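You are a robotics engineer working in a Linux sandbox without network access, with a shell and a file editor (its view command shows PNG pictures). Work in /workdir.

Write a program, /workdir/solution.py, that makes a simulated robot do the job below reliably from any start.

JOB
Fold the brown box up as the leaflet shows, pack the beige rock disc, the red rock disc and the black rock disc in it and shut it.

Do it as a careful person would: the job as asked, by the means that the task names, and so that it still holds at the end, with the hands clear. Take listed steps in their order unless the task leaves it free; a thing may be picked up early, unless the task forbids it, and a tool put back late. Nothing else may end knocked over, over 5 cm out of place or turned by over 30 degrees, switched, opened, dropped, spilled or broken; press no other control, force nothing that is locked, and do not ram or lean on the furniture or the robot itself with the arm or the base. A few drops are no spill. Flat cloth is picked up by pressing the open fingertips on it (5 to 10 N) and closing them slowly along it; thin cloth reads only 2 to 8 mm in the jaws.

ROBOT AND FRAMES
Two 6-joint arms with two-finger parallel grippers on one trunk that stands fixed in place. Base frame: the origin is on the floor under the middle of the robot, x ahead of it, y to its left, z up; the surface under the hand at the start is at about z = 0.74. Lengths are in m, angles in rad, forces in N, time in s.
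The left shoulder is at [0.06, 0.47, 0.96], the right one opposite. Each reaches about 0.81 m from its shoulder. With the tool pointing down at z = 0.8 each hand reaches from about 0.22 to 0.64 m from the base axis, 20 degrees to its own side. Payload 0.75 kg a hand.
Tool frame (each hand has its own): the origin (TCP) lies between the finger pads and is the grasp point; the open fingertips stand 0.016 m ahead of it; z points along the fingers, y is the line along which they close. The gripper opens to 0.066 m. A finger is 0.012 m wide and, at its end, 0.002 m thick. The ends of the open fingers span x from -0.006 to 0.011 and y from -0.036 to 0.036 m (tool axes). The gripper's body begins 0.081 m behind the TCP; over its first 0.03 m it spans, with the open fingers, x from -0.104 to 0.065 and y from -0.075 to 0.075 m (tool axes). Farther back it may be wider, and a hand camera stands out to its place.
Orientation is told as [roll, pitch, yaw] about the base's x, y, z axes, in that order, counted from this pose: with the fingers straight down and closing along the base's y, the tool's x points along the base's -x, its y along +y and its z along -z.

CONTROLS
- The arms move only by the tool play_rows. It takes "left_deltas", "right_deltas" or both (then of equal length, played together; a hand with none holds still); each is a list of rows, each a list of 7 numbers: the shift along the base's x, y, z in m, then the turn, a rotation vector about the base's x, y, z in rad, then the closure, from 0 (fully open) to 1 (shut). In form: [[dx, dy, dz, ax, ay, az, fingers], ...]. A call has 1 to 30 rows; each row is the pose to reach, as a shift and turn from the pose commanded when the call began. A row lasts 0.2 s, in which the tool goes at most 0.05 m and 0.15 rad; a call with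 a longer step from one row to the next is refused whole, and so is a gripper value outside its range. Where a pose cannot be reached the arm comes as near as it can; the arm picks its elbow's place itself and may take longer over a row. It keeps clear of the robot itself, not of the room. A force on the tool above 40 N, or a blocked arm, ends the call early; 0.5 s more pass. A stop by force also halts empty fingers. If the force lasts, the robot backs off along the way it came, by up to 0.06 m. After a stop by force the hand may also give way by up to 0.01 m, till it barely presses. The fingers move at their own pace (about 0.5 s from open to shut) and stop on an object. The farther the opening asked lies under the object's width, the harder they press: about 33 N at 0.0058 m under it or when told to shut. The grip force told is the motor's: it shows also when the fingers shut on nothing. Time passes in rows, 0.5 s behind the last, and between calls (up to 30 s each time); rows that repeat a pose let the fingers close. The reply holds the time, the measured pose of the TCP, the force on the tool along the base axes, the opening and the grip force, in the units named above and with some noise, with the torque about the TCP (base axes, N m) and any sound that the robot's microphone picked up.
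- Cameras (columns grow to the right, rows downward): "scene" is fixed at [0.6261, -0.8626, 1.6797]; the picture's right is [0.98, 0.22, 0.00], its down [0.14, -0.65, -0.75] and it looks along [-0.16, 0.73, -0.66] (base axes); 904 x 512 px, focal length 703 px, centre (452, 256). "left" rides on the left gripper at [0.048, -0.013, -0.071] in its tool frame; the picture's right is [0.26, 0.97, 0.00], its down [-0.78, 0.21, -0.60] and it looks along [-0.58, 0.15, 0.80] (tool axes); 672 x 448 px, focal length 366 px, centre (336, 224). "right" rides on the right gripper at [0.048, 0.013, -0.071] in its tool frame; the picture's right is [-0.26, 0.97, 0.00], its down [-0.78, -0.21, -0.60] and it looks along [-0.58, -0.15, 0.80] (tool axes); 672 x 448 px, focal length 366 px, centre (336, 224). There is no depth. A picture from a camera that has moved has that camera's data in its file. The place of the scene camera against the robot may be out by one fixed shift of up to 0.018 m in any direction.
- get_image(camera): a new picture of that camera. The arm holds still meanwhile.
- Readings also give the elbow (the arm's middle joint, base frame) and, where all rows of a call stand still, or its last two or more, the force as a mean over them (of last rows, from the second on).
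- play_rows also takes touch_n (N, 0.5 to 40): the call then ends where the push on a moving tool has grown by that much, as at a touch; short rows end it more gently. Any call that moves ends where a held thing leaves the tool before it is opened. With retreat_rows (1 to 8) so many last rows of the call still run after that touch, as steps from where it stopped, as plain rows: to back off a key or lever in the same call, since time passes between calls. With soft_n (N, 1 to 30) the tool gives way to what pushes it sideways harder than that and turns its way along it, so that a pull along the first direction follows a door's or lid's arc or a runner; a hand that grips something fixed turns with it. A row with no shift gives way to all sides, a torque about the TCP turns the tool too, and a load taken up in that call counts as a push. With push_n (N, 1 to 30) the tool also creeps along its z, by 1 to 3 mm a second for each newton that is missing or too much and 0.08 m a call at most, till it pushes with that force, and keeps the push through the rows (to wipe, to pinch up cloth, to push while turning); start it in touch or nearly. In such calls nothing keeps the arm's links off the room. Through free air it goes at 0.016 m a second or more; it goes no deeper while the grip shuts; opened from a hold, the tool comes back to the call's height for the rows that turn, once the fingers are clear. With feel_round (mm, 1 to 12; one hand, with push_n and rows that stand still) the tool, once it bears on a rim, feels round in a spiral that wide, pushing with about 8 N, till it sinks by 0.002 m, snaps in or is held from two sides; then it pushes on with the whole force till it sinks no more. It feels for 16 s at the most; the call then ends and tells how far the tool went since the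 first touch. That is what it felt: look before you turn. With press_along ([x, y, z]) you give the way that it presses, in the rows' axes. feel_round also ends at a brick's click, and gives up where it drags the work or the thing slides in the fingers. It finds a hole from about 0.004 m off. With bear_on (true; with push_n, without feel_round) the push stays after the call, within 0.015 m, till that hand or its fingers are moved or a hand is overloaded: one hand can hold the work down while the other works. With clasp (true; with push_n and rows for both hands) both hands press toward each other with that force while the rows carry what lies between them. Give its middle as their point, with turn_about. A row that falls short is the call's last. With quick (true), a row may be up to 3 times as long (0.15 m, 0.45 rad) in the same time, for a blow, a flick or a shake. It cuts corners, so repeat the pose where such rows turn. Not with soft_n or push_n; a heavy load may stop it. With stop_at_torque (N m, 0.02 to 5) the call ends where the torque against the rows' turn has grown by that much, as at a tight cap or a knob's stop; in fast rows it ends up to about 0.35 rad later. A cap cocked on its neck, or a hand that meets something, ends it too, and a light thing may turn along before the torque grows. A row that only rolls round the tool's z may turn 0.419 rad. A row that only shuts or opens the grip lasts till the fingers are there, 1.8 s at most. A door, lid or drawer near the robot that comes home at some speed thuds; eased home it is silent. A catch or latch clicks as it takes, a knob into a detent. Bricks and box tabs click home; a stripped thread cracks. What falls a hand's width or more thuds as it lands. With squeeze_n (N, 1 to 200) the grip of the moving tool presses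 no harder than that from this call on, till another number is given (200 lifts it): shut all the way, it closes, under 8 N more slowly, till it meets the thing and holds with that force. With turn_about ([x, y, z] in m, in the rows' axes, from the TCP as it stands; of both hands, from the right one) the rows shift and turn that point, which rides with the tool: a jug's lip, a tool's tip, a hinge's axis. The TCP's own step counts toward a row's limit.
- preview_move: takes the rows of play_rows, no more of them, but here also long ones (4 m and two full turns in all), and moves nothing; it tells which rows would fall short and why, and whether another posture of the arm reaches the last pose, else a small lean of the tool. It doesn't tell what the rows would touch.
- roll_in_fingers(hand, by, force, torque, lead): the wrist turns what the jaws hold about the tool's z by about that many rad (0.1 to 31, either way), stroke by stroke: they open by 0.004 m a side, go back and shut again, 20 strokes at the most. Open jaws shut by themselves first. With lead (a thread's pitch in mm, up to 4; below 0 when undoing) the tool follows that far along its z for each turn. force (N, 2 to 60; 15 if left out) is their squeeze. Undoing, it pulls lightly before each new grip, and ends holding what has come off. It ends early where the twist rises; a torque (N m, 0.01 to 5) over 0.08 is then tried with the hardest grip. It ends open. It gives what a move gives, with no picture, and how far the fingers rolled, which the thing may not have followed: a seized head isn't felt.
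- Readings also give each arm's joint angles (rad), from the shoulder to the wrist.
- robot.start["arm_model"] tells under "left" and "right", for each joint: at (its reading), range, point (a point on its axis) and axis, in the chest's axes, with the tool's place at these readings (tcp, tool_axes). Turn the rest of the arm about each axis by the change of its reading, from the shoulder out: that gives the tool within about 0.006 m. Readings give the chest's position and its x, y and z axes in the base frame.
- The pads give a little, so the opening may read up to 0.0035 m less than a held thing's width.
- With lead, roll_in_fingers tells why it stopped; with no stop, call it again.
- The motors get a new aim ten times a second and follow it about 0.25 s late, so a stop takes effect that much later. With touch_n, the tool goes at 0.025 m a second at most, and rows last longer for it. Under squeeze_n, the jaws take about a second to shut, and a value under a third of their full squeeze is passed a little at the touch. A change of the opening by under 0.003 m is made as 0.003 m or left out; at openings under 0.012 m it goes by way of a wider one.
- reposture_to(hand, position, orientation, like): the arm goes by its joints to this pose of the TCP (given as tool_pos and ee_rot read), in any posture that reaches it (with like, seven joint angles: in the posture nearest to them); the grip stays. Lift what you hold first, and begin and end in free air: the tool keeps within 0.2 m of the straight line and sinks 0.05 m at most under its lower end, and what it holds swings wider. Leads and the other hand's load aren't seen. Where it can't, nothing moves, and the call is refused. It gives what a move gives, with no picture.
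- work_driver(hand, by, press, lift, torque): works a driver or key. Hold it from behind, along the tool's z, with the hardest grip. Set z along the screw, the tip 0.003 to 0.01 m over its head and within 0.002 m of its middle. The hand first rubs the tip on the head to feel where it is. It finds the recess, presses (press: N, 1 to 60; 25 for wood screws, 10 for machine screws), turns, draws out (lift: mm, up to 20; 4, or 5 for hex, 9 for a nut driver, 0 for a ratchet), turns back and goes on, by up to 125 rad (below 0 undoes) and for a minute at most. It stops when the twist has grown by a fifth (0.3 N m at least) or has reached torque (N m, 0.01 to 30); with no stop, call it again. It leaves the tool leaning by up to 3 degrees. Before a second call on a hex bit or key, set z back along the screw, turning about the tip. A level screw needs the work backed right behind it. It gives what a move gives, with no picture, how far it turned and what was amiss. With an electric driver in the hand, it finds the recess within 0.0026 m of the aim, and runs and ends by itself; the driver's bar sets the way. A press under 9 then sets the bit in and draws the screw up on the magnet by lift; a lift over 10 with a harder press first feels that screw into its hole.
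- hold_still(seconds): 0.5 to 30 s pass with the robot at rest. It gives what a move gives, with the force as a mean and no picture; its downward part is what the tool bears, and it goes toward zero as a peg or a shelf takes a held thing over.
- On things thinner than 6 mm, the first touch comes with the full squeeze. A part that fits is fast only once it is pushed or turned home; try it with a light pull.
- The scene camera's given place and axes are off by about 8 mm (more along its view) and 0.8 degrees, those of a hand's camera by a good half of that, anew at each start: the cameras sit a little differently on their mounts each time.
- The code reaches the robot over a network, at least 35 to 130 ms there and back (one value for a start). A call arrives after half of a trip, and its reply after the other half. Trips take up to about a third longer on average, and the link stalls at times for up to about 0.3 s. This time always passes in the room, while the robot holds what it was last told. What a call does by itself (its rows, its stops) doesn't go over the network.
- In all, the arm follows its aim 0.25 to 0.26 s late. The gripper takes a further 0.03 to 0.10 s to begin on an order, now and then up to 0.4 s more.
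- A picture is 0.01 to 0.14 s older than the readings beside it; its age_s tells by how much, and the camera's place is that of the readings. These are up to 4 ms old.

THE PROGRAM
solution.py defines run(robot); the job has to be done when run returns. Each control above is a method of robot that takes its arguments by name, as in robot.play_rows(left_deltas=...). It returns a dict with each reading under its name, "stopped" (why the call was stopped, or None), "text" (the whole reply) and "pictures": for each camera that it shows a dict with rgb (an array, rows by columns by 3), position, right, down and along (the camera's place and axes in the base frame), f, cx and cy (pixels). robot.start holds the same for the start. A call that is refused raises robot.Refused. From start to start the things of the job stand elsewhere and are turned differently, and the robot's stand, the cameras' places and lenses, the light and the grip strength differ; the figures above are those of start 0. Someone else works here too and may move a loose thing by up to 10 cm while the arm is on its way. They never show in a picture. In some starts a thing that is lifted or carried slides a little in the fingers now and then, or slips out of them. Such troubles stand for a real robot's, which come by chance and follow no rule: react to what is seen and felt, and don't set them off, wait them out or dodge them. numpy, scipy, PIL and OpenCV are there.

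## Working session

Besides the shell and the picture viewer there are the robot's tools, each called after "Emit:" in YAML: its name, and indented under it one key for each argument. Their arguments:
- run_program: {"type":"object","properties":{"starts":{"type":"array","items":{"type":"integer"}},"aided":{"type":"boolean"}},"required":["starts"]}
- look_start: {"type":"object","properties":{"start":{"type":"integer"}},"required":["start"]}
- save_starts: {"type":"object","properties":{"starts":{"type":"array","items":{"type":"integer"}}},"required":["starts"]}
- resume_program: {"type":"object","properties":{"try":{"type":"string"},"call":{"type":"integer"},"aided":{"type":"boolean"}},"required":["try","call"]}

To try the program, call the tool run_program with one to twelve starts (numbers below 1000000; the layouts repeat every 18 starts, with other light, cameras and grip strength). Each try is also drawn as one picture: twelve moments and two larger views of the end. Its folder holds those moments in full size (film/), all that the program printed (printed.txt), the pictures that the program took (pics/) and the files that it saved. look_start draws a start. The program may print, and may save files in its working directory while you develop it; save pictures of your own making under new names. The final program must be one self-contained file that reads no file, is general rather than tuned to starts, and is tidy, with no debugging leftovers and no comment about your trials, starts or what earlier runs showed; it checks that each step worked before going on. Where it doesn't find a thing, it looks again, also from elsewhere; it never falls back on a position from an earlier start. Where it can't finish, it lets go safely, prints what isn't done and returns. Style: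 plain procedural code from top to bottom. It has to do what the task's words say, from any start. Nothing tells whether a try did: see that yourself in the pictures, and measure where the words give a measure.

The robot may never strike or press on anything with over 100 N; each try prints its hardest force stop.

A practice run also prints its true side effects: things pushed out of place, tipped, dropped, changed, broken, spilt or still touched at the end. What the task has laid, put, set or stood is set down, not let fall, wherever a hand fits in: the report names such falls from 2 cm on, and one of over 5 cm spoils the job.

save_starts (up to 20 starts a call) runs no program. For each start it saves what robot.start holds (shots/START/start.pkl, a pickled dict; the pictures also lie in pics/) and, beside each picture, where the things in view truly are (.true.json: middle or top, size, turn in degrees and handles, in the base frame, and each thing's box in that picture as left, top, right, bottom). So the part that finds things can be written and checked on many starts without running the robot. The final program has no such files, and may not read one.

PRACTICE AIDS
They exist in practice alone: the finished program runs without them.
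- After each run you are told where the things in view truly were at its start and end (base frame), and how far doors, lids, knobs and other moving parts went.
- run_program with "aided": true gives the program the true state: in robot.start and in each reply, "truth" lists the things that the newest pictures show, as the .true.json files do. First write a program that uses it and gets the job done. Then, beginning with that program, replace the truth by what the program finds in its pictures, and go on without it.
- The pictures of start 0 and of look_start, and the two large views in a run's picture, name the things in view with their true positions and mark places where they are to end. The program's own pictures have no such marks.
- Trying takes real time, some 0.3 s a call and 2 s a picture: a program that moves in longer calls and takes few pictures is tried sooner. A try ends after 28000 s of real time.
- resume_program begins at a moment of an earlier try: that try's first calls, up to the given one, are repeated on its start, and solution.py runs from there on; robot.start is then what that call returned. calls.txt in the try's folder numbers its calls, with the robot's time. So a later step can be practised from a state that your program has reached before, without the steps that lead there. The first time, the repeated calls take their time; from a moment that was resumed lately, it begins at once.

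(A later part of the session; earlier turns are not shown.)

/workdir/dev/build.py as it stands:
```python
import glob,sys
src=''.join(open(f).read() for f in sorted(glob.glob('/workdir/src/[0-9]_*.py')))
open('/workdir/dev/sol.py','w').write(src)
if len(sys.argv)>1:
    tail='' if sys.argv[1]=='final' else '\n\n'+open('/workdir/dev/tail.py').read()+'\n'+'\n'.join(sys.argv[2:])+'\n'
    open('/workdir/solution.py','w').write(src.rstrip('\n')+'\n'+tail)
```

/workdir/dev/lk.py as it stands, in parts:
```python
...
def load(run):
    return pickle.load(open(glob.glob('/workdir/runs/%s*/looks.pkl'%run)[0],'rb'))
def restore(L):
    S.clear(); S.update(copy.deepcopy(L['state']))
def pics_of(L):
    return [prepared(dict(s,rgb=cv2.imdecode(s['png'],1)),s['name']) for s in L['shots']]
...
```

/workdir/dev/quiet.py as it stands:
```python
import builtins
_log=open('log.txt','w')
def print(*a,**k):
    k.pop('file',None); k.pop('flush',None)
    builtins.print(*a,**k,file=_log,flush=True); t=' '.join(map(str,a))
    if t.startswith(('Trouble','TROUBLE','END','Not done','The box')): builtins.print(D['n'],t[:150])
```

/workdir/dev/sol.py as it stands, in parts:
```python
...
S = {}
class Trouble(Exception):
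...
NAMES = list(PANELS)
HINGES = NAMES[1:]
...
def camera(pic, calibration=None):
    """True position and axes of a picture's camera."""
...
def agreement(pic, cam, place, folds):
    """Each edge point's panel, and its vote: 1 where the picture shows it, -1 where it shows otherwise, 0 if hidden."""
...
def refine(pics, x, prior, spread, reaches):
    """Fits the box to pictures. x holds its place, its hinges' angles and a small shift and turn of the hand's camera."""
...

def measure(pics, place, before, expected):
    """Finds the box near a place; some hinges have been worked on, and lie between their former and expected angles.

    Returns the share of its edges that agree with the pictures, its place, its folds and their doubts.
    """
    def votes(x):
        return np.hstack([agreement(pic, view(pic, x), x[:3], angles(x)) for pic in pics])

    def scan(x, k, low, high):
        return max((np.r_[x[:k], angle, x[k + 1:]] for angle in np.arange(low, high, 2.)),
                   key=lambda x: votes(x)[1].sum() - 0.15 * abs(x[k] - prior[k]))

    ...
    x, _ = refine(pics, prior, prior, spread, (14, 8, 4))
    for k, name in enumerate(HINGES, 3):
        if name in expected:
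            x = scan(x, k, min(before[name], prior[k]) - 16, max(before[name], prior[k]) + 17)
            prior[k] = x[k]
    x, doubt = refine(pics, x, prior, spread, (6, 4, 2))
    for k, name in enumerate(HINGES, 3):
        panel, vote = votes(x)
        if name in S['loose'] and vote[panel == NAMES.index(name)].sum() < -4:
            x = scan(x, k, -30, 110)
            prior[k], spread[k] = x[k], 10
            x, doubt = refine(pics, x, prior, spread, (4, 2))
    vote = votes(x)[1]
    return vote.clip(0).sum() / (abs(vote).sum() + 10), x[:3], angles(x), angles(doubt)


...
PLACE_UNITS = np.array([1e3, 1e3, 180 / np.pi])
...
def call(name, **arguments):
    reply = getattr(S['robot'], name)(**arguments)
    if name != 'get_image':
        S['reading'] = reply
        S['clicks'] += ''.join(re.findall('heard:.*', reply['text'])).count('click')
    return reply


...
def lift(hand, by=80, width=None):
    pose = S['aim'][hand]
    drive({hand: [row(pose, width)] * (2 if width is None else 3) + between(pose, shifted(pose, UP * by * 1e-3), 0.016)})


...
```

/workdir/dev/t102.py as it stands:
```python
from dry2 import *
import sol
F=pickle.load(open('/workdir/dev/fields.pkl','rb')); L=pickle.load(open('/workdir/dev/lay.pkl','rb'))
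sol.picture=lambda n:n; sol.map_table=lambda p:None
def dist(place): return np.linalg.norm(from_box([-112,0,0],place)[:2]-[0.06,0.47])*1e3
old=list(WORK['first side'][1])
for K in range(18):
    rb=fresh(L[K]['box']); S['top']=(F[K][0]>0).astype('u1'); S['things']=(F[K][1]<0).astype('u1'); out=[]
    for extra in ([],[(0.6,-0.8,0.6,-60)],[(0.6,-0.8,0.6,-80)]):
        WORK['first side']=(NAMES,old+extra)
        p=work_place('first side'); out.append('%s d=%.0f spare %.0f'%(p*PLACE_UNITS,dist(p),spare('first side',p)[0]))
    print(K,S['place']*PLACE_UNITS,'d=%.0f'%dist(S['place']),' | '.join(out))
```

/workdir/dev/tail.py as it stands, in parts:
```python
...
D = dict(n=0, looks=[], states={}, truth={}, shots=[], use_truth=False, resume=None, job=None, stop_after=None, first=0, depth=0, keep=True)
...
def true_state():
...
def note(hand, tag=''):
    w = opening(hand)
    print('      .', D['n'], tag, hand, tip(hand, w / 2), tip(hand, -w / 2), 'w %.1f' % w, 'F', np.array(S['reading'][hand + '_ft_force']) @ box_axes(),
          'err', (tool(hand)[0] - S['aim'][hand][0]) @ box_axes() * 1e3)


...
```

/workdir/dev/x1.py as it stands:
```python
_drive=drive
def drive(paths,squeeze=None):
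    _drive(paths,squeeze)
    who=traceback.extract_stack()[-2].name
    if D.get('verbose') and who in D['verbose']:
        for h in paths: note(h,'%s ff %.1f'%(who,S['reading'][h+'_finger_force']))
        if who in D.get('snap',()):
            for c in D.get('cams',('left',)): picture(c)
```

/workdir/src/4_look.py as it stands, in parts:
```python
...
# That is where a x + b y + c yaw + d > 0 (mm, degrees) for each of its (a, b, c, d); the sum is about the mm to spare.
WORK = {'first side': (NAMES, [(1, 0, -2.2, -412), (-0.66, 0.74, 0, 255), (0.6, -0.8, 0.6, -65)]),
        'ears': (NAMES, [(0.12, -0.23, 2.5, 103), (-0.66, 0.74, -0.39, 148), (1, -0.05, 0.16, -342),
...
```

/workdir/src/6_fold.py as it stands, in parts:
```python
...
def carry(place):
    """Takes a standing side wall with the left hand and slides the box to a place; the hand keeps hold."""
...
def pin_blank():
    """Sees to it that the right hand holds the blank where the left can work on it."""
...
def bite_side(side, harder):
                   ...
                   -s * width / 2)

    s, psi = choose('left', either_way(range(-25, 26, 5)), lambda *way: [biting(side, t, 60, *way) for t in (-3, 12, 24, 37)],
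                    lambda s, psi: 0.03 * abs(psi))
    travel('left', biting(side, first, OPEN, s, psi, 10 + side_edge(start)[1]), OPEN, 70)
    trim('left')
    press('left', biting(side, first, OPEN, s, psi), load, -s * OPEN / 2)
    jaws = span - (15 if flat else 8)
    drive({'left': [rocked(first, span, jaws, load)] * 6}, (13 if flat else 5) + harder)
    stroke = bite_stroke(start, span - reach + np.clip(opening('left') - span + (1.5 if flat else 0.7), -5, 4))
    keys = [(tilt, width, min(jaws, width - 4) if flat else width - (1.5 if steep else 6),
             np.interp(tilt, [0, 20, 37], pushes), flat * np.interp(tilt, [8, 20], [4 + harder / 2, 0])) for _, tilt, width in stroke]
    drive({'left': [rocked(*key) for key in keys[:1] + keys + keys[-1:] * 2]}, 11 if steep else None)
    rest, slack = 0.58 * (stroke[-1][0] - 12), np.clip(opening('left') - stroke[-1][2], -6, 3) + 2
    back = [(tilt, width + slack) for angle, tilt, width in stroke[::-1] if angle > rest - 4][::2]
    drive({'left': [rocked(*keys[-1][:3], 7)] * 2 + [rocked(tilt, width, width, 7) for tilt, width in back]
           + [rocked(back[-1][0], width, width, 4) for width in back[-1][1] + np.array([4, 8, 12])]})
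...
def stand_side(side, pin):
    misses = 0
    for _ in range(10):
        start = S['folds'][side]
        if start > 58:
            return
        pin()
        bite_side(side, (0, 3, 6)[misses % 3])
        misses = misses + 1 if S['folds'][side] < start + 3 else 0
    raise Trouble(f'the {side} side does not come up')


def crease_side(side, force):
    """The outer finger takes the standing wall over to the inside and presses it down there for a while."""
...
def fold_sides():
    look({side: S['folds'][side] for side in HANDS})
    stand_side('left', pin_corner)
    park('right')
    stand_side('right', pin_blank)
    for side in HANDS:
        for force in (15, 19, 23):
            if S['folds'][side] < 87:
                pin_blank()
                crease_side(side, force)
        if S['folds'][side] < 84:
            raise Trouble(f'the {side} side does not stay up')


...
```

```bash
cd /workdir; python3 - <<'EOF'
p='src/6_fold.py'; s=open(p).read()
s=s.replace("* 6}, (13 if flat else 5) + harder)","* 6}, 13 + harder if flat else 5 + harder / 2)")
s=s.replace("(0, 3, 6)[misses % 3]","(0, 6, 3, 8)[misses % 4]")
open(p,'w').write(s)
EOF
cat > dev/x4a.py <<'EOF'
D['resume']=('114_start110',128)
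def job():
    def d(paths,squeeze=None):
        who=traceback.extract_stack()[-2].name; (h,path),=paths.items()
        parts=[path[k:k+3] for k in range(0,len(path),3)] if who=='carry' else [path]
        for part in parts:
            _drive({h:part},squeeze)
            note(h,'%s n=%d ff %.1f'%(who,len(part),S['reading']['left_finger_force']))
            r=call('get_image',camera='scene'); print('         wall',[t['now'] for t in r['truth'] if t['name']=='brown box left side'], true_state()[0]*PLACE_UNITS)
    globals()['drive']=d
    carry(np.array([0.38,0.18,np.radians(-30)])); lift('left',70,30)
D['job']=job
EOF
python3 dev/build.py dev "$(cat dev/x1.py dev/x4a.py)"
```

```text
(no output)
```

Emit:
resume_program:
  try: "114_start110"
  call: 128
  aided: true

```text
start 110: the program ran to its end; ended at 219 s after 16 calls; force stops 1, the hardest at 70 N; side effects: none; picture: runs/119_start110/film.png
truly, at the start (base frame, m): brown box middle [0.322, 0.18, 0.741], turned -48.0 degrees; rock disc middle [0.471, -0.029, 0.753], turned -138.0 degrees; brown box inside top [0.323, 0.181, 0.743], turned -48.0 degrees; rock disc middle [0.539, -0.072, 0.753], turned -123.0 degrees; rock disc middle [0.606, -0.115, 0.753], turned -108.0 degrees; brown box back wall middle [0.383, 0.235, 0.741], turned to -0.0 degrees (shut 90.0, open 0.0); brown box lid middle [0.441, 0.288, 0.741], turned to -0.0 degrees (shut 90.0, open 0.0); brown box left back ear middle [0.304, 0.323, 0.741], turned to 0.0 degrees (shut 90.0, open 0.0); brown box left side middle [0.242, 0.268, 0.741], turned to 0.0 degrees (shut 90.0, open 0.0); brown box right back ear middle [0.462, 0.147, 0.741], turned to 0.0 degrees (shut 90.0, open 0.0); brown box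 right side middle [0.401, 0.092, 0.741], turned to 0.0 degrees (shut 90.0, open 0.0); brown box front wall middle [0.26, 0.124, 0.741], turned to -0.0 degrees (shut 90.0, open 0.0); brown box left lid wing middle [0.371, 0.37, 0.741], turned to 0.0 degrees (shut 90.0, open 0.0); brown box right lid wing middle [0.515, 0.209, 0.741], turned to 0.0 degrees (shut 90.0, open 0.0); brown box wall top middle [0.241, 0.107, 0.741], turned to -0.0 degrees (shut 90.0, open 0.0); brown box left front ear middle [0.179, 0.21, 0.741], turned to -0.0 degrees (shut 90.0, open 0.0)
truly, at the end (base frame, m): brown box middle [0.383, 0.177, 0.742], turned -36.0 degrees; rock disc middle [0.472, -0.03, 0.753], turned -138.0 degrees; brown box inside top [0.384, 0.178, 0.743], turned -36.0 degrees; rock disc middle [0.54, -0.073, 0.753], turned -123.0 degrees; rock disc middle [0.607, -0.116, 0.753], turned -108.0 degrees; brown box left side middle [0.291, 0.243, 0.756], turned to 39.9 degrees (shut 90.0, open 0.0); brown box left front ear middle [0.24, 0.175, 0.754], turned to -4.4 degrees (shut 90.0, open 0.0); brown box left back ear middle [0.34, 0.31, 0.755], turned to 0.0 degrees (shut 90.0, open 0.0); brown box front wall middle [0.334, 0.109, 0.742], turned to -0.4 degrees (shut 90.0, open 0.0); brown box back wall middle [0.431, 0.244, 0.742], turned to 0.2 degrees (shut 90.0, open 0.0); brown box wall top middle [0.319, 0.089, 0.742], turned to 0.2 degrees (shut 90.0, open 0.0); brown box left lid wing middle [0.391, 0.373, 0.742], turned to -0.0 degrees (shut 90.0, open 0.0); brown box inner wall middle [0.305, 0.069, 0.742], turned to -0.0 degrees (shut 90.0, open 0.0); brown box lid middle [0.477, 0.307, 0.742], turned to -0.0 degrees (shut 90.0, open 0.0); brown box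 right side middle [0.478, 0.108, 0.742], turned to 0.1 degrees (shut 90.0, open 0.0); brown box right front ear middle [0.428, 0.038, 0.742], turned to 0.3 degrees (shut 90.0, open 0.0)
truly, parts that move: brown box back wall turns from 90 (shut) to 0 (open) degrees: -0 at the start, -0.1 to 1.3 on the way, 0.2 at the end; brown box lid turns from 90 (shut) to 0 (open) degrees: -0 at the start, -0 to -0 on the way, -0 at the end; brown box left back ear turns from 90 (shut) to 0 (open) degrees: 0 at the start, 0 to 0.1 on the way, 0 at the end; brown box left side turns from 90 (shut) to 0 (open) degrees: 0 at the start, 0 to 73.3 on the way, 39.9 at the end; brown box right back ear turns from 90 (shut) to 0 (open) degrees: 0 at the start, 0 to 1.3 on the way, 1.2 at the end; brown box right side turns from 90 (shut) to 0 (open) degrees: 0 at the start, 0 to 0.1 on the way, 0.1 at the end; brown box front wall turns from 90 (shut) to 0 (open) degrees: -0 at the start, -0.4 to 0.1 on the way, -0.4 at the end; brown box left lid wing turns from 90 (shut) to 0 (open) degrees: 0 at the start, 0 to 0 on the way, -0 at the end
128 t=206 carry([0.38, 0.18, -30.002],)
      . 129 travel n=10 ff 0.1 left [-128.6    0.2   55. ] [-100.4    0.1   63.6] w 29.5 F [1.5 0.  2.6] err [ 0.   0.2 -0.2]
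         wall [70.5] [324.  178.2 -48.5]
      . 131 move n=5 ff 0.1 left [-117.9   -0.4   17.3] [-89.7  -0.4  25.9] w 29.5 F [-2.5  0.7  3. ] err [-1.  -0.4 -0.8]
         wall [70.5] [324.  178.2 -48.5]
      . 133 grip n=4 ff 33.1 left [-103.1    0.3   20.9] [-101.3    0.3   21.5] w 1.9 F [-3.   0.4  2.8] err [ 0.6  0.3 -1.1]
         wall [70.3] [324.  176.4 -49.4]
      grip left 1.9 [ 0.6  0.3 -1.1]
      . 135 carry n=3 ff 32.5 left [-98.8   0.   21.2] [-97.    0.1  21.8] w 1.9 F [-8.7  1.2  9.7] err [-2.8 -1.6 -0.9]
         wall [70.9] [326.  173.  -49.3]
      . 137 carry n=3 ff 32.9 left [-84.    2.2  22. ] [-82.2   2.5  22.5] w 1.9 F [-2.3 -0.2  2.5] err [-0.6 -2.3 -0.1]
         wall [71.5] [348.8 173.6 -41. ]
      . 139 carry n=3 ff 33.3 left [-70.2   4.6  22.3] [-68.4   5.1  22.8] w 1.9 F [-4.  -0.6  4.3] err [-0.3 -2.6  0.2]
         wall [71.4] [366.2 173.6 -35.1]
      . 141 carry n=3 ff 32.9 left [-61.2   7.4  22.2] [-59.5   8.   22.7] w 1.9 F [-4.4 -0.2  3.2] err [-0.9 -1.9  0.1]
         wall [71.3] [377.8 174.  -31.9]
      . 143 lift n=8 ff 0.1 left [-116.5   -0.2   90.6] [-88.1   0.   99.8] w 29.8 F [-0.1  0.3 -3.1] err [ 0.2 -0.1  2.8]
         wall [39.9] [382.8 176.8 -35.7]
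END calls 144 t 219.2
```

```bash
cd /workdir/dev; python3 build.py; cat > t103.py <<'EOF'
from lk import *
L=[l for l in load('114_start110') if l['n']==138][0]; restore(L); pics=pics_of(L)
print(len(pics),S['loose'],L['folds']['left'])
for P in (pics[:2],pics[2:]):
    fit,place,folds,doubt=measure(P,S['place'],S['folds'],{}); print(fit,place*PLACE_UNITS,folds['left'])
    for a in range(20,90,5):
        v=np.hstack([agreement(p,camera(p),place,{**folds,'left':a}) for p in P])
        print(a,'all %.0f'%v[1].sum(),[(n,round(v[1][v[0]==NAMES.index(n)].sum()),int((v[1][v[0]==NAMES.index(n)]<-0.5).sum())) for n in ('left','left front ear','left back ear')])
EOF
python3 t103.py; ls; grep -l "measure" t*.py | tail -5
```

```text
5 ['right', 'right front ear', 'right back ear', 'left', 'left front ear', 'left back ear'] 39.6
0.8109541814885477 [382.5 179.9 -35.7] 71.47774413204814
20 all 232 [('left', -3, 18), ('left front ear', 12, 10), ('left back ear', 1, 16)]
25 all 264 [('left', 11, 19), ('left front ear', 17, 8), ('left back ear', 12, 16)]
30 all 280 [('left', 12, 19), ('left front ear', 17, 8), ('left back ear', 25, 15)]
35 all 289 [('left', 12, 20), ('left front ear', 19, 8), ('left back ear', 32, 13)]
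40 all 343 [('left', 39, 0), ('left front ear', 30, 0), ('left back ear', 47, 0)]
45 all 307 [('left', 16, 19), ('left front ear', 20, 7), ('left back ear', 47, 2)]
50 all 288 [('left', 9, 22), ('left front ear', 18, 7), ('left back ear', 36, 8)]
55 all 272 [('left', 8, 23), ('left front ear', 18, 7), ('left back ear', 21, 14)]
60 all 266 [('left', 6, 25), ('left front ear', 18, 8), ('left back ear', 17, 16)]
65 all 259 [('left', 3, 28), ('left front ear', 18, 8), ('left back ear', 13, 17)]
70 all 256 [('left', 4, 27), ('left front ear', 17, 9), ('left back ear', 11, 22)]
75 all 245 [('left', 1, 30), ('left front ear', 14, 10), ('left back ear', 9, 22)]
80 all 231 [('left', -2, 30), ('left front ear', 7, 15), ('left back ear', 7, 25)]
85 all 153 [('left', -37, 41), ('left front ear', -10, 22), ('left back ear', -10, 29)]
0.8848139829105385 [382.9 179.6 -35.6] 69.658088102912
20 all 625 [('left', 27, 4), ('left front ear', 41, 10), ('left back ear', 36, 9)]
25 all 703 [('left', 67, 2), ('left front ear', 56, 9), ('left back ear', 58, 2)]
30 all 732 [('left', 71, 2), ('left front ear', 64, 2), ('left back ear', 75, 1)]
35 all 746 [('left', 72, 2), ('left front ear', 73, 0), ('left back ear', 80, 1)]
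40 all 748 [('left', 71, 2), ('left front ear', 74, 0), ('left back ear', 84, 1)]
45 all 750 [('left', 71, 2), ('left front ear', 72, 0), ('left back ear', 87, 0)]
50 all 728 [('left', 66, 2), ('left front ear', 63, 1), ('left back ear', 80, 0)]
55 all 686 [('left', 52, 10), ('left front ear', 48, 13), ('left back ear', 66, 1)]
60 all 660 [('left', 49, 14), ('left front ear', 43, 15), ('left back ear', 48, 11)]
65 all 631 [('left', 47, 14), ('left front ear', 36, 20), ('left back ear', 34, 18)]
70 all 617 [('left', 47, 14), ('left front ear', 28, 26), ('left back ear', 27, 25)]
75 all 603 [('left', 44, 18), ('left front ear', 24, 28), ('left back ear', 23, 28)]
80 all 580 [('left', 35, 17), ('left front ear', 14, 31), ('left back ear', 19, 28)]
85 all 509 [('left', -5, 19), ('left front ear', -8, 44), ('left back ear', 16, 30)]
__pycache__
a.log
b.log
boxm.py
build.py
dry.py
dry2.py
dry3.py
dry4.py
fields.pkl
kin.py
lay.pkl
lib.py
lk.py
maps.pkl
ops.py
planes.pkl
pnp.pkl
quiet.py
rect.py
regions.pkl
regions2.pkl
sheet.py
sol.py
sol_frozen.py
sol_old.py
st.py
t1.py
t100.py
t101.py
t102.py
t103.py
t2.py
t20.py
t21.py
t3.py
t30.py
t31.py
t32.py
t4.py
t40.py
t41.py
t5.py
t50.py
t51.py
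t52.py
t53.py
t6.py
t60.py
t61.py
t7.py
t70.py
t71.py
t72.py
t73.py
t74.py
t75.log
t75.py
t76.py
t77.py
t78.py
t79.py
t8.py
t80.py
t81.py
t82.py
t83.py
t84.py
t85.py
t86.py
t87.py
t9.py
t90.py
t91.py
t92.py
t93.py
t94.py
t95.py
t96.py
t97.py
t98.py
t99.py
tail.py
x1.py
x1a.py
x2.py
x2a.py
x3.py
x3a.py
x4a.py
t103.py
t80.py
t83.py
tail.py
```

```bash
cd /workdir/dev; cat t83.py; echo ------; cat t80.py; ls ../runs/*/looks.pkl | tail -30; du -sh ../runs; df -h /workdir | tail -1
```

```text
from lk import *
Ls=load('082_start9'); L=[l for l in Ls if l['n']==497][0]
for sel in (slice(0,2),slice(2,4)):
  for g in ({'back':88,'lid':92},{'back':45,'lid':45,'flap':62},{}):
    restore(L); S['folds'].update(back=88,lid=92,flap=87); pics=pics_of(L)[sel]
    q,p,f,d=measure(pics,S['place'],{**S['folds'],**g},g); print(g,'%.3f'%q,{k:(round(f[k]),round(d[k],1)) for k in('back','lid','flap','left wing','right wing')})
Ls=load('082_start0')
for L in Ls:
  if L['n']>=240 and L['by']!='calibrate':
    print(L['n'],{k:round(L['folds'][k]) for k in('front','top','inner') if k in L['folds']},[s['name'] for s in L['shots']])
    for g in [{}]+[dict(zip(('front','top','inner'),st)) for st in FRONT_STAGES]:
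        restore(L); pics=pics_of(L); pics=pics[2:4] if len(pics)==4 and pics[3]['name']=='left' else pics[:2]; q,p,f,d=measure(pics,S['place'],{**S['folds'],**g},g); print('     ',list(g.values()),'%.3f'%q,[round(f[k]) for k in('front','top','inner')])
------
from lk import *
k3=np.array([1e3,1e3,57.3])
for run in sys.argv[1].split(','):
  Ls=load(run); ns=[int(a) for a in sys.argv[2:]]; tiles=[]
  for L in Ls:
    if L['by']=='calibrate' or L['place'] is None or (ns and L['n'] not in ns): continue
    restore(L); pics=pics_of(L); t=time.process_time(); q,S['place'],S['folds'],S['doubt']=measure(pics,S['place'],S['folds'],L['expected']); t=time.process_time()-t
    print(L['n'],L['by'],'q %.2f'%q,'cpu %.1f'%t,(S['place']-L['place'])*k3,
       '; '.join('%s%s %.0f%+.1f(%.1f)'%('*'*(n in L['expected']),n,v,S['folds'][n]-v,S['doubt'][n]) for n,v in L['folds'].items() if n in L['expected'] or abs(S['folds'][n]-v)>2.5))
    if ns:
        for pic in pics:
            k=2; im=overlay(pic,S['place'],S['folds'],k=k); tiles.append(crop(pic,im,S['place'],k))
  if ns: sheet([tiles[i:i+2] for i in range(0,len(tiles),2)],'v.png')
../runs/095_start22/looks.pkl
../runs/096_start22/looks.pkl
../runs/097_start22/looks.pkl
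../runs/098_start22/looks.pkl
../runs/099_start22/looks.pkl
../runs/100_start22/looks.pkl
../runs/101_start22/looks.pkl
../runs/102_start22/looks.pkl
../runs/103_start24/looks.pkl
../runs/104_start24/looks.pkl
../runs/105_start18/looks.pkl
../runs/105_start21/looks.pkl
../runs/105_start26/looks.pkl
../runs/105_start32/looks.pkl
../runs/109_start109/looks.pkl
../runs/109_start141/looks.pkl
../runs/109_start32/looks.pkl
../runs/110_start32/looks.pkl
../runs/111_start141/looks.pkl
../runs/112_start32/looks.pkl
../runs/113_start32/looks.pkl
../runs/114_start110/looks.pkl
../runs/114_start113/looks.pkl
../runs/114_start115/looks.pkl
../runs/114_start117/looks.pkl
../runs/115_start110/looks.pkl
../runs/116_start117/looks.pkl
../runs/117_start117/looks.pkl
../runs/118_start117/looks.pkl
../runs/119_start110/looks.pkl
3.7G	../runs
/dev/vda        252G  5.6G   76G   7% /
```

```bash
cd /workdir/dev; cat > t104.py <<'EOF'
from lk import *
import inspect
src=inspect.getsource(sol.measure)
new=src.replace("def measure","def measure2").replace("""        if name in S['loose'] and vote[panel == NAMES.index(name)].sum() < -4:
            x = scan(x, k, -30, 110)
            prior[k], spread[k] = x[k], 10
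            x, doubt = refine(pics, x, prior, spread, (4, 2))
""","""        against = (vote[panel == NAMES.index(name)] < -0.5).sum()
        if name in S['loose'] and against > 5 and votes(other := scan(x, k, -30, 110))[1].sum() > vote.sum() + against:
            prior[k], spread[k] = other[k], 10
            x, doubt = refine(pics, other, prior, spread, (4, 2))
""")
assert new.count('against')==3
exec(new,sol.__dict__)
T=[0,0]
for run in sys.argv[1:]:
  for L in load(run):
    if L['by']=='calibrate' or L['place'] is None or 'loose' not in L['state']: continue
    restore(L); pics=pics_of(L); pairs=[pics[i:i+2] for i in range(len(pics)-1) if pics[i]['name']=='scene' and pics[i+1]['name']=='left'][:2]
    for j,P in enumerate(pairs):
        r=[]
        for i,f in enumerate((sol.measure,sol.measure2)):
            t=time.process_time(); r.append(f(P,S['place'],S['folds'],L['expected'])); T[i]+=time.process_time()-t
        d=[n for n in HINGES if abs(r[0][2][n]-r[1][2][n])>3]
        if d: print(run,L['n'],j,'fit %.2f %.2f'%(r[0][0],r[1][0]),[(n,round(L['folds'].get(n,999)),round(r[0][2][n]),round(r[1][2][n])) for n in d],flush=True)
print(T)
EOF
(python3 t104.py 114_start110 114_start113 114_start115 109_start32 > a.log 2>&1 &) ; python3 t104.py 114_start117 109_start141 109_start109 105_start18 105_start21 > b.log 2>&1; sleep 5; cat a.log b.log
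```

```text
114_start110 138 0 fit 0.81 0.95 [('left', 40, 71, 40)]
114_start110 138 1 fit 0.85 0.96 [('left', 40, 71, 40)]
114_start110 155 0 fit 0.89 0.91 [('left back ear', 999, 0, -10)]
109_start32 82 1 fit 0.87 0.98 [('left', 40, 71, 40)]
109_start32 330 0 fit 0.40 0.28 [('back', 37, 42, 73), ('lid', 30, 64, 31), ('flap', 1, -10, -1)]
109_start32 330 1 fit 0.25 0.25 [('back', 37, 65, 74), ('lid', 30, 39, 31), ('flap', 1, 8, -2), ('right wing', 0, 7, -1), ('left wing', 90, 87, 91)]
109_start32 341 0 fit 0.28 0.27 [('lid', 30, 36, 31), ('left wing', 90, 96, 91)]
109_start32 341 1 fit 0.26 0.23 [('lid', 30, 107, 31), ('right wing', 0, 5, -1)]
109_start32 352 0 fit 0.43 0.29 [('back', 37, 66, 74), ('lid', 30, 45, 31), ('flap', 1, -10, -2), ('left wing', 90, 94, 91)]
109_start32 352 1 fit 0.26 0.23 [('lid', 30, 108, 31)]
[120.33934807500017, 143.79567981799997]
114_start117 354 0 fit 0.96 0.97 [('left front ear', 84, 84, 90)]
109_start109 334 0 fit 0.46 0.43 [('back', 38, 40, 60), ('lid', 25, 48, 26), ('right wing', 999, 27, 13)]
105_start18 342 0 fit 0.51 0.58 [('back', 36, 43, 38), ('lid', 27, 42, 32), ('flap', -1, -3, 24), ('right wing', 0, -1, 6)]
105_start21 249 0 fit 0.90 0.96 [('left', 90, 89, 92)]
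[135.69642857300016, 149.9166234130002]
```

```bash
cd /workdir; python3 - <<'EOF'
p='src/4_look.py'; s=open(p).read()
s=s.replace("""        if name in S['loose'] and vote[panel == NAMES.index(name)].sum() < -4:
            x = scan(x, k, -30, 110)
            prior[k], spread[k] = x[k], 10
            x, doubt = refine(pics, x, prior, spread, (4, 2))
""","""        against = (vote[panel == NAMES.index(name)] < -0.5).sum()
        if name in S['loose'] and against > 5 and votes(other := scan(x, k, -30, 110))[1].sum() > vote.sum() + against:
            prior[k], spread[k] = other[k], 10
            x, doubt = refine(pics, other, prior, spread, (4, 2))
""")
s=s.replace("(0.6, -0.8, 0.6, -65)]","(0.6, -0.8, 0.6, -65), (1, 0, 0, -324)]")
open(p,'w').write(s)
p='src/6_fold.py'; s=open(p).read()
s=s.replace('''            if S['folds'][side] < 87:
                pin_blank()
                crease_side(side, force)
''','''            if S['folds'][side] < 87:
                stand_side(side, pin_blank)
                pin_blank()
                crease_side(side, force)
''')
open(p,'w').write(s)
EOF
python3 dev/build.py; cd dev; sed -i 's/for extra in (\[\],.*/for extra in ([],):/' t102.py; python3 t102.py; (python3 dry4.py 0 1 2 3 4 5 6 7 8 > a.log 2>&1 &); python3 dry4.py 9 10 11 12 13 14 15 16 17 > b.log 2>&1; sleep 10; cat a.log b.log
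```

```text
0 [317. 175. -45.] d=280 [360. 125. -45.] d=346 spare 24
1 [372.  75. -69.] d=398 [372.  75. -69.] d=398 spare 48
2 [322. 180. -48.] d=279 [370. 130. -48.] d=348 spare 24
3 [357.  63. -37.] d=398 [357.  63. -37.] d=398 spare 26
4 [318.  87. -33.] d=361 [365.  85. -33.] d=387 spare 26
5 [335. 100. -54.] d=349 [335. 100. -54.] d=349 spare 11
6 [382. 220. -46.] d=297 [410. 160. -46.] d=356 spare 25
7 [370.  91. -44.] d=379 [370.  91. -44.] d=379 spare 46
8 [325. 159. -45.] d=297 [360. 125. -45.] d=346 spare 24
9 [294.  91. -36.] d=344 [360.  90. -36.] d=378 spare 27
10 [320. 101. -53.] d=339 [350. 100. -53.] d=358 spare 26
11 [364.  66. -52.] d=394 [364.  66. -52.] d=394 spare 40
12 [314.  94. -55.] d=342 [350.  95. -55.] d=362 spare 26
13 [374.  80. -28.] d=400 [374.  80. -28.] d=400 spare 24
14 [313.  75. -62.] d=358 [350.  75. -62.] d=380 spare 26
15 [329. 180. -47.] d=284 [370. 130. -47.] d=348 spare 25
16 [324. 105. -54.] d=338 [350. 105. -54.] d=354 spare 26
17 [323.  96. -53.] d=345 [350.  95. -53.] d=362 spare 26
0 sim 667 calls 237
1 sim 644 calls 232
2 sim 654 calls 236
3 sim 650 calls 232
4 sim 661 calls 236
5 sim 643 calls 232
6 sim 683 calls 243
7 sim 659 calls 232
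8 sim 665 calls 237
('left', 'bite_side/stand_side/fold_sides') 18 worst (6, array([ 45.,   5., 254.,   5.,  45.])) body 45
('right', 'hold/pin_blank/stand_side') 9 worst (6, array([ 28.,  10., 460.,  10.,  28.])) body 28
('left', 'crease_side/fold_sides') 18 worst (3, array([45.,  7., 41.,  7., 45.])) body 45
('left', 'hold/hold_floor/raise_front') 9 worst (6, array([ 9.,  9., 56.,  9.,  9.])) body 9
('right', 'hold/fold_lid') 9 worst (0, array([ 4.,  4., 45.,  4.,  4.])) body 4
('left', 'carry/settle/fold_lid') 1 worst (6, array([41.,  7., 20., 35., 41.])) body 41
9 sim 661 calls 236
10 sim 659 calls 236
11 sim 651 calls 232
12 sim 659 calls 236
13 sim 648 calls 232
14 sim 659 calls 236
15 sim 657 calls 236
16 sim 653 calls 236
17 sim 650 calls 235
('left', 'bite_side/stand_side/fold_sides') 18 worst (17, array([ 45.,   5., 258.,   5.,  45.])) body 45
('right', 'hold/pin_blank/stand_side') 9 worst (17, array([ 28.,  10., 447.,  10.,  28.])) body 28
('left', 'crease_side/fold_sides') 18 worst (9, array([45.,  7., 41.,  7., 45.])) body 45
('left', 'hold/hold_floor/raise_front') 9 worst (9, array([ 9.,  9., 58.,  9.,  9.])) body 9
('right', 'hold/fold_lid') 9 worst (9, array([ 4.,  4., 45.,  4.,  4.])) body 4
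```

```bash
cd /workdir; python3 dev/build.py dev "$(cat dev/quiet.py)"
```

```text
(no output)
```

Emit:
run_program:
  starts: [114,118,119,121]
  aided: true

```text
start 114: the program ran to its end; ended at 748 s after 382 calls; force stops 0; side effects: none; picture: runs/120_start114/film.png
truly, at the start (base frame, m): brown box middle [0.382, 0.22, 0.741], turned -46.0 degrees; rock disc middle [0.558, 0.023, 0.753], turned -174.0 degrees; brown box inside top [0.383, 0.222, 0.743], turned -46.0 degrees; rock disc middle [0.587, -0.052, 0.753], turned -159.0 degrees; rock disc middle [0.616, -0.126, 0.753], turned -144.0 degrees; brown box back wall middle [0.442, 0.278, 0.741], turned to -0.0 degrees (shut 90.0, open 0.0); brown box left side middle [0.3, 0.306, 0.741], turned to 0.0 degrees (shut 90.0, open 0.0); brown box front wall middle [0.322, 0.163, 0.741], turned to -0.0 degrees (shut 90.0, open 0.0); brown box left back ear middle [0.36, 0.363, 0.741], turned to 0.0 degrees (shut 90.0, open 0.0); brown box wall top middle [0.304, 0.146, 0.741], turned to -0.0 degrees (shut 90.0, open 0.0); brown box right side middle [0.464, 0.135, 0.741], turned to 0.0 degrees (shut 90.0, open 0.0); brown box left front ear middle [0.239, 0.246, 0.741], turned to -0.0 degrees (shut 90.0, open 0.0); brown box lid middle [0.498, 0.332, 0.741], turned to -0.0 degrees (shut 90.0, open 0.0); brown box inner wall middle [0.286, 0.129, 0.741], turned to 0.0 degrees (shut 90.0, open 0.0); brown box right back ear middle [0.523, 0.193, 0.741], turned to 0.0 degrees (shut 90.0, open 0.0); brown box left lid wing middle [0.425, 0.412, 0.741], turned to 0.0 degrees (shut 90.0, open 0.0)
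truly, at the end (base frame, m): brown box middle [0.346, 0.062, 0.741], turned -34.0 degrees; rock disc middle [0.558, 0.023, 0.753], turned -174.0 degrees; brown box inside top [0.347, 0.063, 0.743], turned -34.0 degrees; rock disc middle [0.587, -0.052, 0.753], turned -159.0 degrees; rock disc middle [0.616, -0.126, 0.753], turned -144.0 degrees; brown box lid flap middle [0.427, 0.183, 0.888], turned to -1.2 degrees (shut 90.0, open 0.0); brown box left lid wing middle [0.328, 0.199, 0.829], turned to 89.8 degrees (shut 90.0, open 0.0); brown box lid middle [0.411, 0.159, 0.82], turned to 29.9 degrees (shut 90.0, open 0.0); brown box left back ear middle [0.319, 0.151, 0.763], turned to 89.1 degrees (shut 90.0, open 0.0); brown box left side middle [0.266, 0.116, 0.763], turned to 90.7 degrees (shut 90.0, open 0.0); brown box back wall middle [0.39, 0.127, 0.755], turned to 37.6 degrees (shut 90.0, open 0.0); brown box right lid wing middle [0.501, 0.1, 0.822], turned to 0.0 degrees (shut 90.0, open 0.0); brown box right back ear middle [0.438, 0.069, 0.763], turned to 91.9 degrees (shut 90.0, open 0.0); brown box wall top middle [0.313, 0.013, 0.784], turned to 91.2 degrees (shut 90.0, open 0.0)
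truly, parts that move: brown box back wall turns from 90 (shut) to 0 (open) degrees: -0 at the start, -0.4 to 82.9 on the way, 37.6 at the end; brown box left side turns from 90 (shut) to 0 (open) degrees: 0 at the start, 0 to 154.7 on the way, 90.7 at the end; brown box front wall turns from 90 (shut) to 0 (open) degrees: -0 at the start, -3.5 to 90.7 on the way, 89.3 at the end; brown box left back ear turns from 90 (shut) to 0 (open) degrees: 0 at the start, -52.9 to 166.6 on the way, 89.1 at the end; brown box wall top turns from 90 (shut) to 0 (open) degrees: -0 at the start, -0.3 to 98.4 on the way, 91.2 at the end; brown box right side turns from 90 (shut) to 0 (open) degrees: 0 at the start, 0 to 160.2 on the way, 90.8 at the end; brown box left front ear turns from 90 (shut) to 0 (open) degrees: -0 at the start, -52.4 to 146.1 on the way, 89.6 at the end; brown box lid turns from 90 (shut) to 0 (open) degrees: -0 at the start, -0 to 63 on the way, 29.9 at the end
348 Trouble while folding the wings and the flap: a pose is out of the left arm's reach
355 Trouble while folding the wings and the flap: a pose is out of the left arm's reach
361 Trouble while folding the wings and the flap: a pose is out of the left arm's reach
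367 Trouble while folding the wings and the flap: a pose is out of the left arm's reach
373 Trouble while folding the wings and the flap: a pose is out of the left arm's reach
379 Trouble while folding the wings and the flap: a pose is out of the left arm's reach
382 Not done: folding the wings and the flap, packing the discs, shutting the box
382 END calls 382 t 747.5

start 118: the program ran to its end; ended at 987 s after 428 calls; force stops 0; side effects: none; picture: runs/120_start118/film.png
truly, at the start (base frame, m): brown box middle [0.32, 0.101, 0.741], turned -53.0 degrees; rock disc middle [0.485, -0.111, 0.753], turned -156.0 degrees; brown box inside top [0.321, 0.102, 0.743], turned -53.0 degrees; rock disc middle [0.535, -0.174, 0.753], turned -141.0 degrees; rock disc middle [0.585, -0.236, 0.753], turned -126.0 degrees; brown box back wall middle [0.386, 0.151, 0.741], turned to -0.0 degrees (shut 90.0, open 0.0); disc tray middle [0.535, -0.174, 0.744], turned -141.0 degrees; brown box front wall middle [0.253, 0.051, 0.741], turned to -0.0 degrees (shut 90.0, open 0.0); brown box left side middle [0.249, 0.196, 0.741], turned to 0.0 degrees (shut 90.0, open 0.0); brown box left back ear middle [0.315, 0.245, 0.741], turned to 0.0 degrees (shut 90.0, open 0.0); brown box wall top middle [0.233, 0.037, 0.741], turned to -0.0 degrees (shut 90.0, open 0.0); brown box right side middle [0.391, 0.007, 0.741], turned to 0.0 degrees (shut 90.0, open 0.0); brown box right front ear middle [0.322, -0.044, 0.741], turned to -0.0 degrees (shut 90.0, open 0.0); brown box lid middle [0.448, 0.198, 0.741], turned to -0.0 degrees (shut 90.0, open 0.0); brown box right back ear middle [0.456, 0.057, 0.741], turned to 0.0 degrees (shut 90.0, open 0.0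); brown box left front ear middle [0.18, 0.145, 0.741], turned to -0.0 degrees (shut 90.0, open 0.0)
truly, at the end (base frame, m): brown box middle [0.333, 0.065, 0.742], turned -24.0 degrees; rock disc middle [0.485, -0.111, 0.753], turned -156.0 degrees; brown box inside top [0.333, 0.067, 0.743], turned -24.0 degrees; rock disc middle [0.535, -0.174, 0.753], turned -141.0 degrees; rock disc middle [0.585, -0.236, 0.753], turned -126.0 degrees; brown box left lid wing middle [0.302, 0.259, 0.742], turned to 1.2 degrees (shut 90.0, open 0.0); brown box lid flap middle [0.43, 0.279, 0.742], turned to 0.4 degrees (shut 90.0, open 0.0); brown box lid middle [0.399, 0.212, 0.742], turned to 0.0 degrees (shut 90.0, open 0.0); brown box left back ear middle [0.292, 0.15, 0.763], turned to 84.7 degrees (shut 90.0, open 0.0); brown box back wall middle [0.367, 0.141, 0.742], turned to -0.0 degrees (shut 90.0, open 0.0); brown box left side middle [0.245, 0.105, 0.763], turned to 90.9 degrees (shut 90.0, open 0.0); brown box right lid wing middle [0.498, 0.17, 0.742], turned to 0.0 degrees (shut 90.0, open 0.0); brown box right back ear middle [0.423, 0.091, 0.762], turned to 84.0 degrees (shut 90.0, open 0.0); disc tray middle [0.535, -0.174, 0.744], turned -141.0 degrees
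truly, parts that move: brown box back wall turns from 90 (shut) to 0 (open) degrees: -0 at the start, -0.2 to 1.1 on the way, -0 at the end; brown box front wall turns from 90 (shut) to 0 (open) degrees: -0 at the start, -1.7 to 90.6 on the way, 51.8 at the end; brown box left side turns from 90 (shut) to 0 (open) degrees: 0 at the start, 0 to 159.4 on the way, 90.9 at the end; brown box left back ear turns from 90 (shut) to 0 (open) degrees: 0 at the start, -68.7 to 153.1 on the way, 84.7 at the end; brown box wall top turns from 90 (shut) to 0 (open) degrees: -0 at the start, -0.2 to 98.4 on the way, 30.9 at the end; brown box right side turns from 90 (shut) to 0 (open) degrees: 0 at the start, 0 to 158.1 on the way, 91.6 at the end; brown box right front ear turns from 90 (shut) to 0 (open) degrees: -0 at the start, -61.3 to 141.9 on the way, 88.4 at the end; brown box lid turns from 90 (shut) to 0 (open) degrees: -0 at the start, -0 to 0.8 on the way, 0 at the end
265 Trouble while folding the front wall: the tabs did not click
304 Trouble while folding the front wall: the inner wall did not come down
331 Trouble while folding the front wall: the inner wall did not come down
362 Trouble while folding the front wall: the inner wall did not come down
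386 Trouble while folding the front wall: the inner wall did not come down
421 Trouble while folding the front wall: the inner wall did not come down
428 Not done: folding the front wall, folding the back wall, folding the wings and the flap, packing the discs, shutting the box
428 END calls 428 t 986.7

start 119: the program ran to its end; ended at 912 s after 431 calls; force stops 0; side effects: none; picture: runs/120_start119/film.png
truly, at the start (base frame, m): brown box middle [0.364, 0.066, 0.741], turned -52.0 degrees; rock disc middle [0.675, -0.243, 0.753], turned 28.0 degrees; brown box inside top [0.366, 0.067, 0.743], turned -52.0 degrees; rock disc middle [0.62, -0.184, 0.753], turned 43.0 degrees; rock disc middle [0.565, -0.126, 0.753], turned 58.0 degrees; brown box left side middle [0.292, 0.159, 0.741], turned to 0.0 degrees (shut 90.0, open 0.0); brown box left back ear middle [0.357, 0.21, 0.741], turned to 0.0 degrees (shut 90.0, open 0.0); brown box back wall middle [0.43, 0.117, 0.741], turned to -0.0 degrees (shut 90.0, open 0.0); brown box left front ear middle [0.224, 0.107, 0.741], turned to -0.0 degrees (shut 90.0, open 0.0); brown box front wall middle [0.298, 0.015, 0.741], turned to -0.0 degrees (shut 90.0, open 0.0); brown box wall top middle [0.279, 0.0, 0.741], turned to -0.0 degrees (shut 90.0, open 0.0); brown box inner wall middle [0.259, -0.015, 0.741], turned to 0.0 degrees (shut 90.0, open 0.0); brown box right front ear middle [0.369, -0.08, 0.741], turned to -0.0 degrees (shut 90.0, open 0.0); brown box left lid wing middle [0.428, 0.252, 0.741], turned to 0.0 degrees (shut 90.0, open 0.0); brown box lid middle [0.492, 0.165, 0.741], turned to -0.0 degrees (shut 90.0, open 0.0); brown box right side middle [0.437,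 -0.027, 0.741], turned to 0.0 degrees (shut 90.0, open 0.0)
truly, at the end (base frame, m): brown box inside top [0.32, 0.104, 0.743], turned -26.0 degrees; brown box back wall middle [0.348, 0.158, 0.763], turned to 87.2 degrees (shut 90.0, open 0.0); brown box left lid wing middle [0.24, 0.147, 0.766], turned to 90.9 degrees (shut 90.0, open 0.0); brown box lid middle [0.323, 0.108, 0.782], turned to 95.0 degrees (shut 90.0, open 0.0); brown box left side middle [0.234, 0.145, 0.763], turned to 91.0 degrees (shut 90.0, open 0.0); disc box leaflet middle [0.672, 0.39, 0.873], turned -51.0 degrees; brown box wall top middle [0.294, 0.05, 0.784], turned to 92.3 degrees (shut 90.0, open 0.0); brown box left front ear middle [0.232, 0.08, 0.762], turned to 89.6 degrees (shut 90.0, open 0.0); brown box right lid wing middle [0.405, 0.066, 0.766], turned to 88.5 degrees (shut 90.0, open 0.0); brown box lid flap middle [0.297, 0.057, 0.763], turned to 84.5 degrees (shut 90.0, open 0.0); brown box inner wall middle [0.295, 0.053, 0.763], turned to 86.8 degrees (shut 90.0, open 0.0); brown box right side middle [0.406, 0.059, 0.763], turned to 89.8 degrees (shut 90.0, open 0.0); brown box front wall middle [0.292, 0.047, 0.763], turned to 89.3 degrees (shut 90.0, open 0.0)
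truly, parts that move: brown box left side turns from 90 (shut) to 0 (open) degrees: 0 at the start, 0 to 154.8 on the way, 91 at the end; brown box left back ear turns from 90 (shut) to 0 (open) degrees: 0 at the start, -53.4 to 151.5 on the way, 89.4 at the end; brown box back wall turns from 90 (shut) to 0 (open) degrees: -0 at the start, -0.4 to 90.3 on the way, 87.2 at the end; brown box left front ear turns from 90 (shut) to 0 (open) degrees: -0 at the start, -53 to 141.8 on the way, 89.6 at the end; brown box front wall turns from 90 (shut) to 0 (open) degrees: -0 at the start, -5.6 to 91 on the way, 89.3 at the end; brown box wall top turns from 90 (shut) to 0 (open) degrees: -0 at the start, -2.2 to 98.9 on the way, 92.3 at the end; brown box inner wall turns from 90 (shut) to 0 (open) degrees: 0 at the start, -1.6 to 108.9 on the way, 86.8 at the end; brown box right front ear turns from 90 (shut) to 0 (open) degrees: -0 at the start, -55.8 to 145.9 on the way, 89.5 at the end
431 The box is folded, packed and shut.
431 END calls 431 t 912.4

start 121: the program ran to its end; ended at 893 s after 441 calls; force stops 1, the hardest at 40 N; side effects: none; picture: runs/120_start121/film.png
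truly, at the start (base frame, m): brown box middle [0.374, 0.08, 0.741], turned -28.0 degrees; rock disc middle [0.608, -0.094, 0.753], turned 174.0 degrees; brown box inside top [0.375, 0.082, 0.743], turned -28.0 degrees; rock disc middle [0.62, -0.173, 0.753], turned -171.0 degrees; rock disc middle [0.632, -0.252, 0.753], turned -156.0 degrees; brown box left side middle [0.27, 0.136, 0.741], turned to 0.0 degrees (shut 90.0, open 0.0); brown box left back ear middle [0.309, 0.209, 0.741], turned to 0.0 degrees (shut 90.0, open 0.0); brown box back wall middle [0.413, 0.153, 0.741], turned to -0.0 degrees (shut 90.0, open 0.0); brown box left front ear middle [0.23, 0.061, 0.741], turned to -0.0 degrees (shut 90.0, open 0.0); brown box front wall middle [0.334, 0.007, 0.741], turned to -0.0 degrees (shut 90.0, open 0.0); brown box left lid wing middle [0.357, 0.276, 0.741], turned to 0.0 degrees (shut 90.0, open 0.0); brown box lid middle [0.45, 0.222, 0.741], turned to -0.0 degrees (shut 90.0, open 0.0); brown box wall top middle [0.323, -0.015, 0.741], turned to -0.0 degrees (shut 90.0, open 0.0); brown box inner wall middle [0.311, -0.037, 0.741], turned to -0.0 degrees (shut 90.0, open 0.0); brown box right side middle [0.478, 0.024, 0.741], turned to 0.0 degrees (shut 90.0, open 0.0); brown box right back ear middle [0.517, 0.097, 0.741], turned to 0.0 degrees (shut 90.0, open 0.0)
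truly, at the end (base frame, m): brown box inside top [0.328, 0.097, 0.743], turned -24.0 degrees; brown box back wall middle [0.353, 0.152, 0.763], turned to 87.3 degrees (shut 90.0, open 0.0); brown box left lid wing middle [0.245, 0.137, 0.765], turned to 90.3 degrees (shut 90.0, open 0.0); brown box lid middle [0.33, 0.101, 0.781], turned to 95.9 degrees (shut 90.0, open 0.0); brown box left side middle [0.239, 0.134, 0.763], turned to 90.4 degrees (shut 90.0, open 0.0); brown box wall top middle [0.304, 0.041, 0.784], turned to 93.8 degrees (shut 90.0, open 0.0); brown box left front ear middle [0.24, 0.069, 0.763], turned to 89.6 degrees (shut 90.0, open 0.0); brown box right lid wing middle [0.414, 0.063, 0.765], turned to 90.1 degrees (shut 90.0, open 0.0); brown box lid flap middle [0.307, 0.049, 0.761], turned to 83.5 degrees (shut 90.0, open 0.0); brown box right side middle [0.416, 0.056, 0.763], turned to 89.8 degrees (shut 90.0, open 0.0); brown box inner wall middle [0.305, 0.045, 0.763], turned to 85.2 degrees (shut 90.0, open 0.0); brown box front wall middle [0.302, 0.038, 0.763], turned to 89.3 degrees (shut 90.0, open 0.0)
truly, parts that move: brown box left side turns from 90 (shut) to 0 (open) degrees: 0 at the start, 0 to 152.2 on the way, 90.4 at the end; brown box left back ear turns from 90 (shut) to 0 (open) degrees: 0 at the start, -43.9 to 151.5 on the way, 89.4 at the end; brown box back wall turns from 90 (shut) to 0 (open) degrees: -0 at the start, -0.3 to 88.7 on the way, 87.3 at the end; brown box left front ear turns from 90 (shut) to 0 (open) degrees: -0 at the start, -43.4 to 149.9 on the way, 89.6 at the end; brown box front wall turns from 90 (shut) to 0 (open) degrees: -0 at the start, -1.7 to 90.7 on the way, 89.3 at the end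; brown box left lid wing turns from 90 (shut) to 0 (open) degrees: 0 at the start, -1.5 to 165.4 on the way, 90.3 at the end; brown box lid turns from 90 (shut) to 0 (open) degrees: -0 at the start, -0 to 95.9 on the way, 95.9 at the end; brown box wall top turns from 90 (shut) to 0 (open) degrees: -0 at the start, -0.2 to 98.1 on the way, 93.8 at the end
317 Trouble while folding the back wall: stopped in row 2 (right hand): the force on the tool passed its limit at 40 N (the readings are from after the st
441 The box is folded, packed and shut.
441 END calls 441 t 892.7
```

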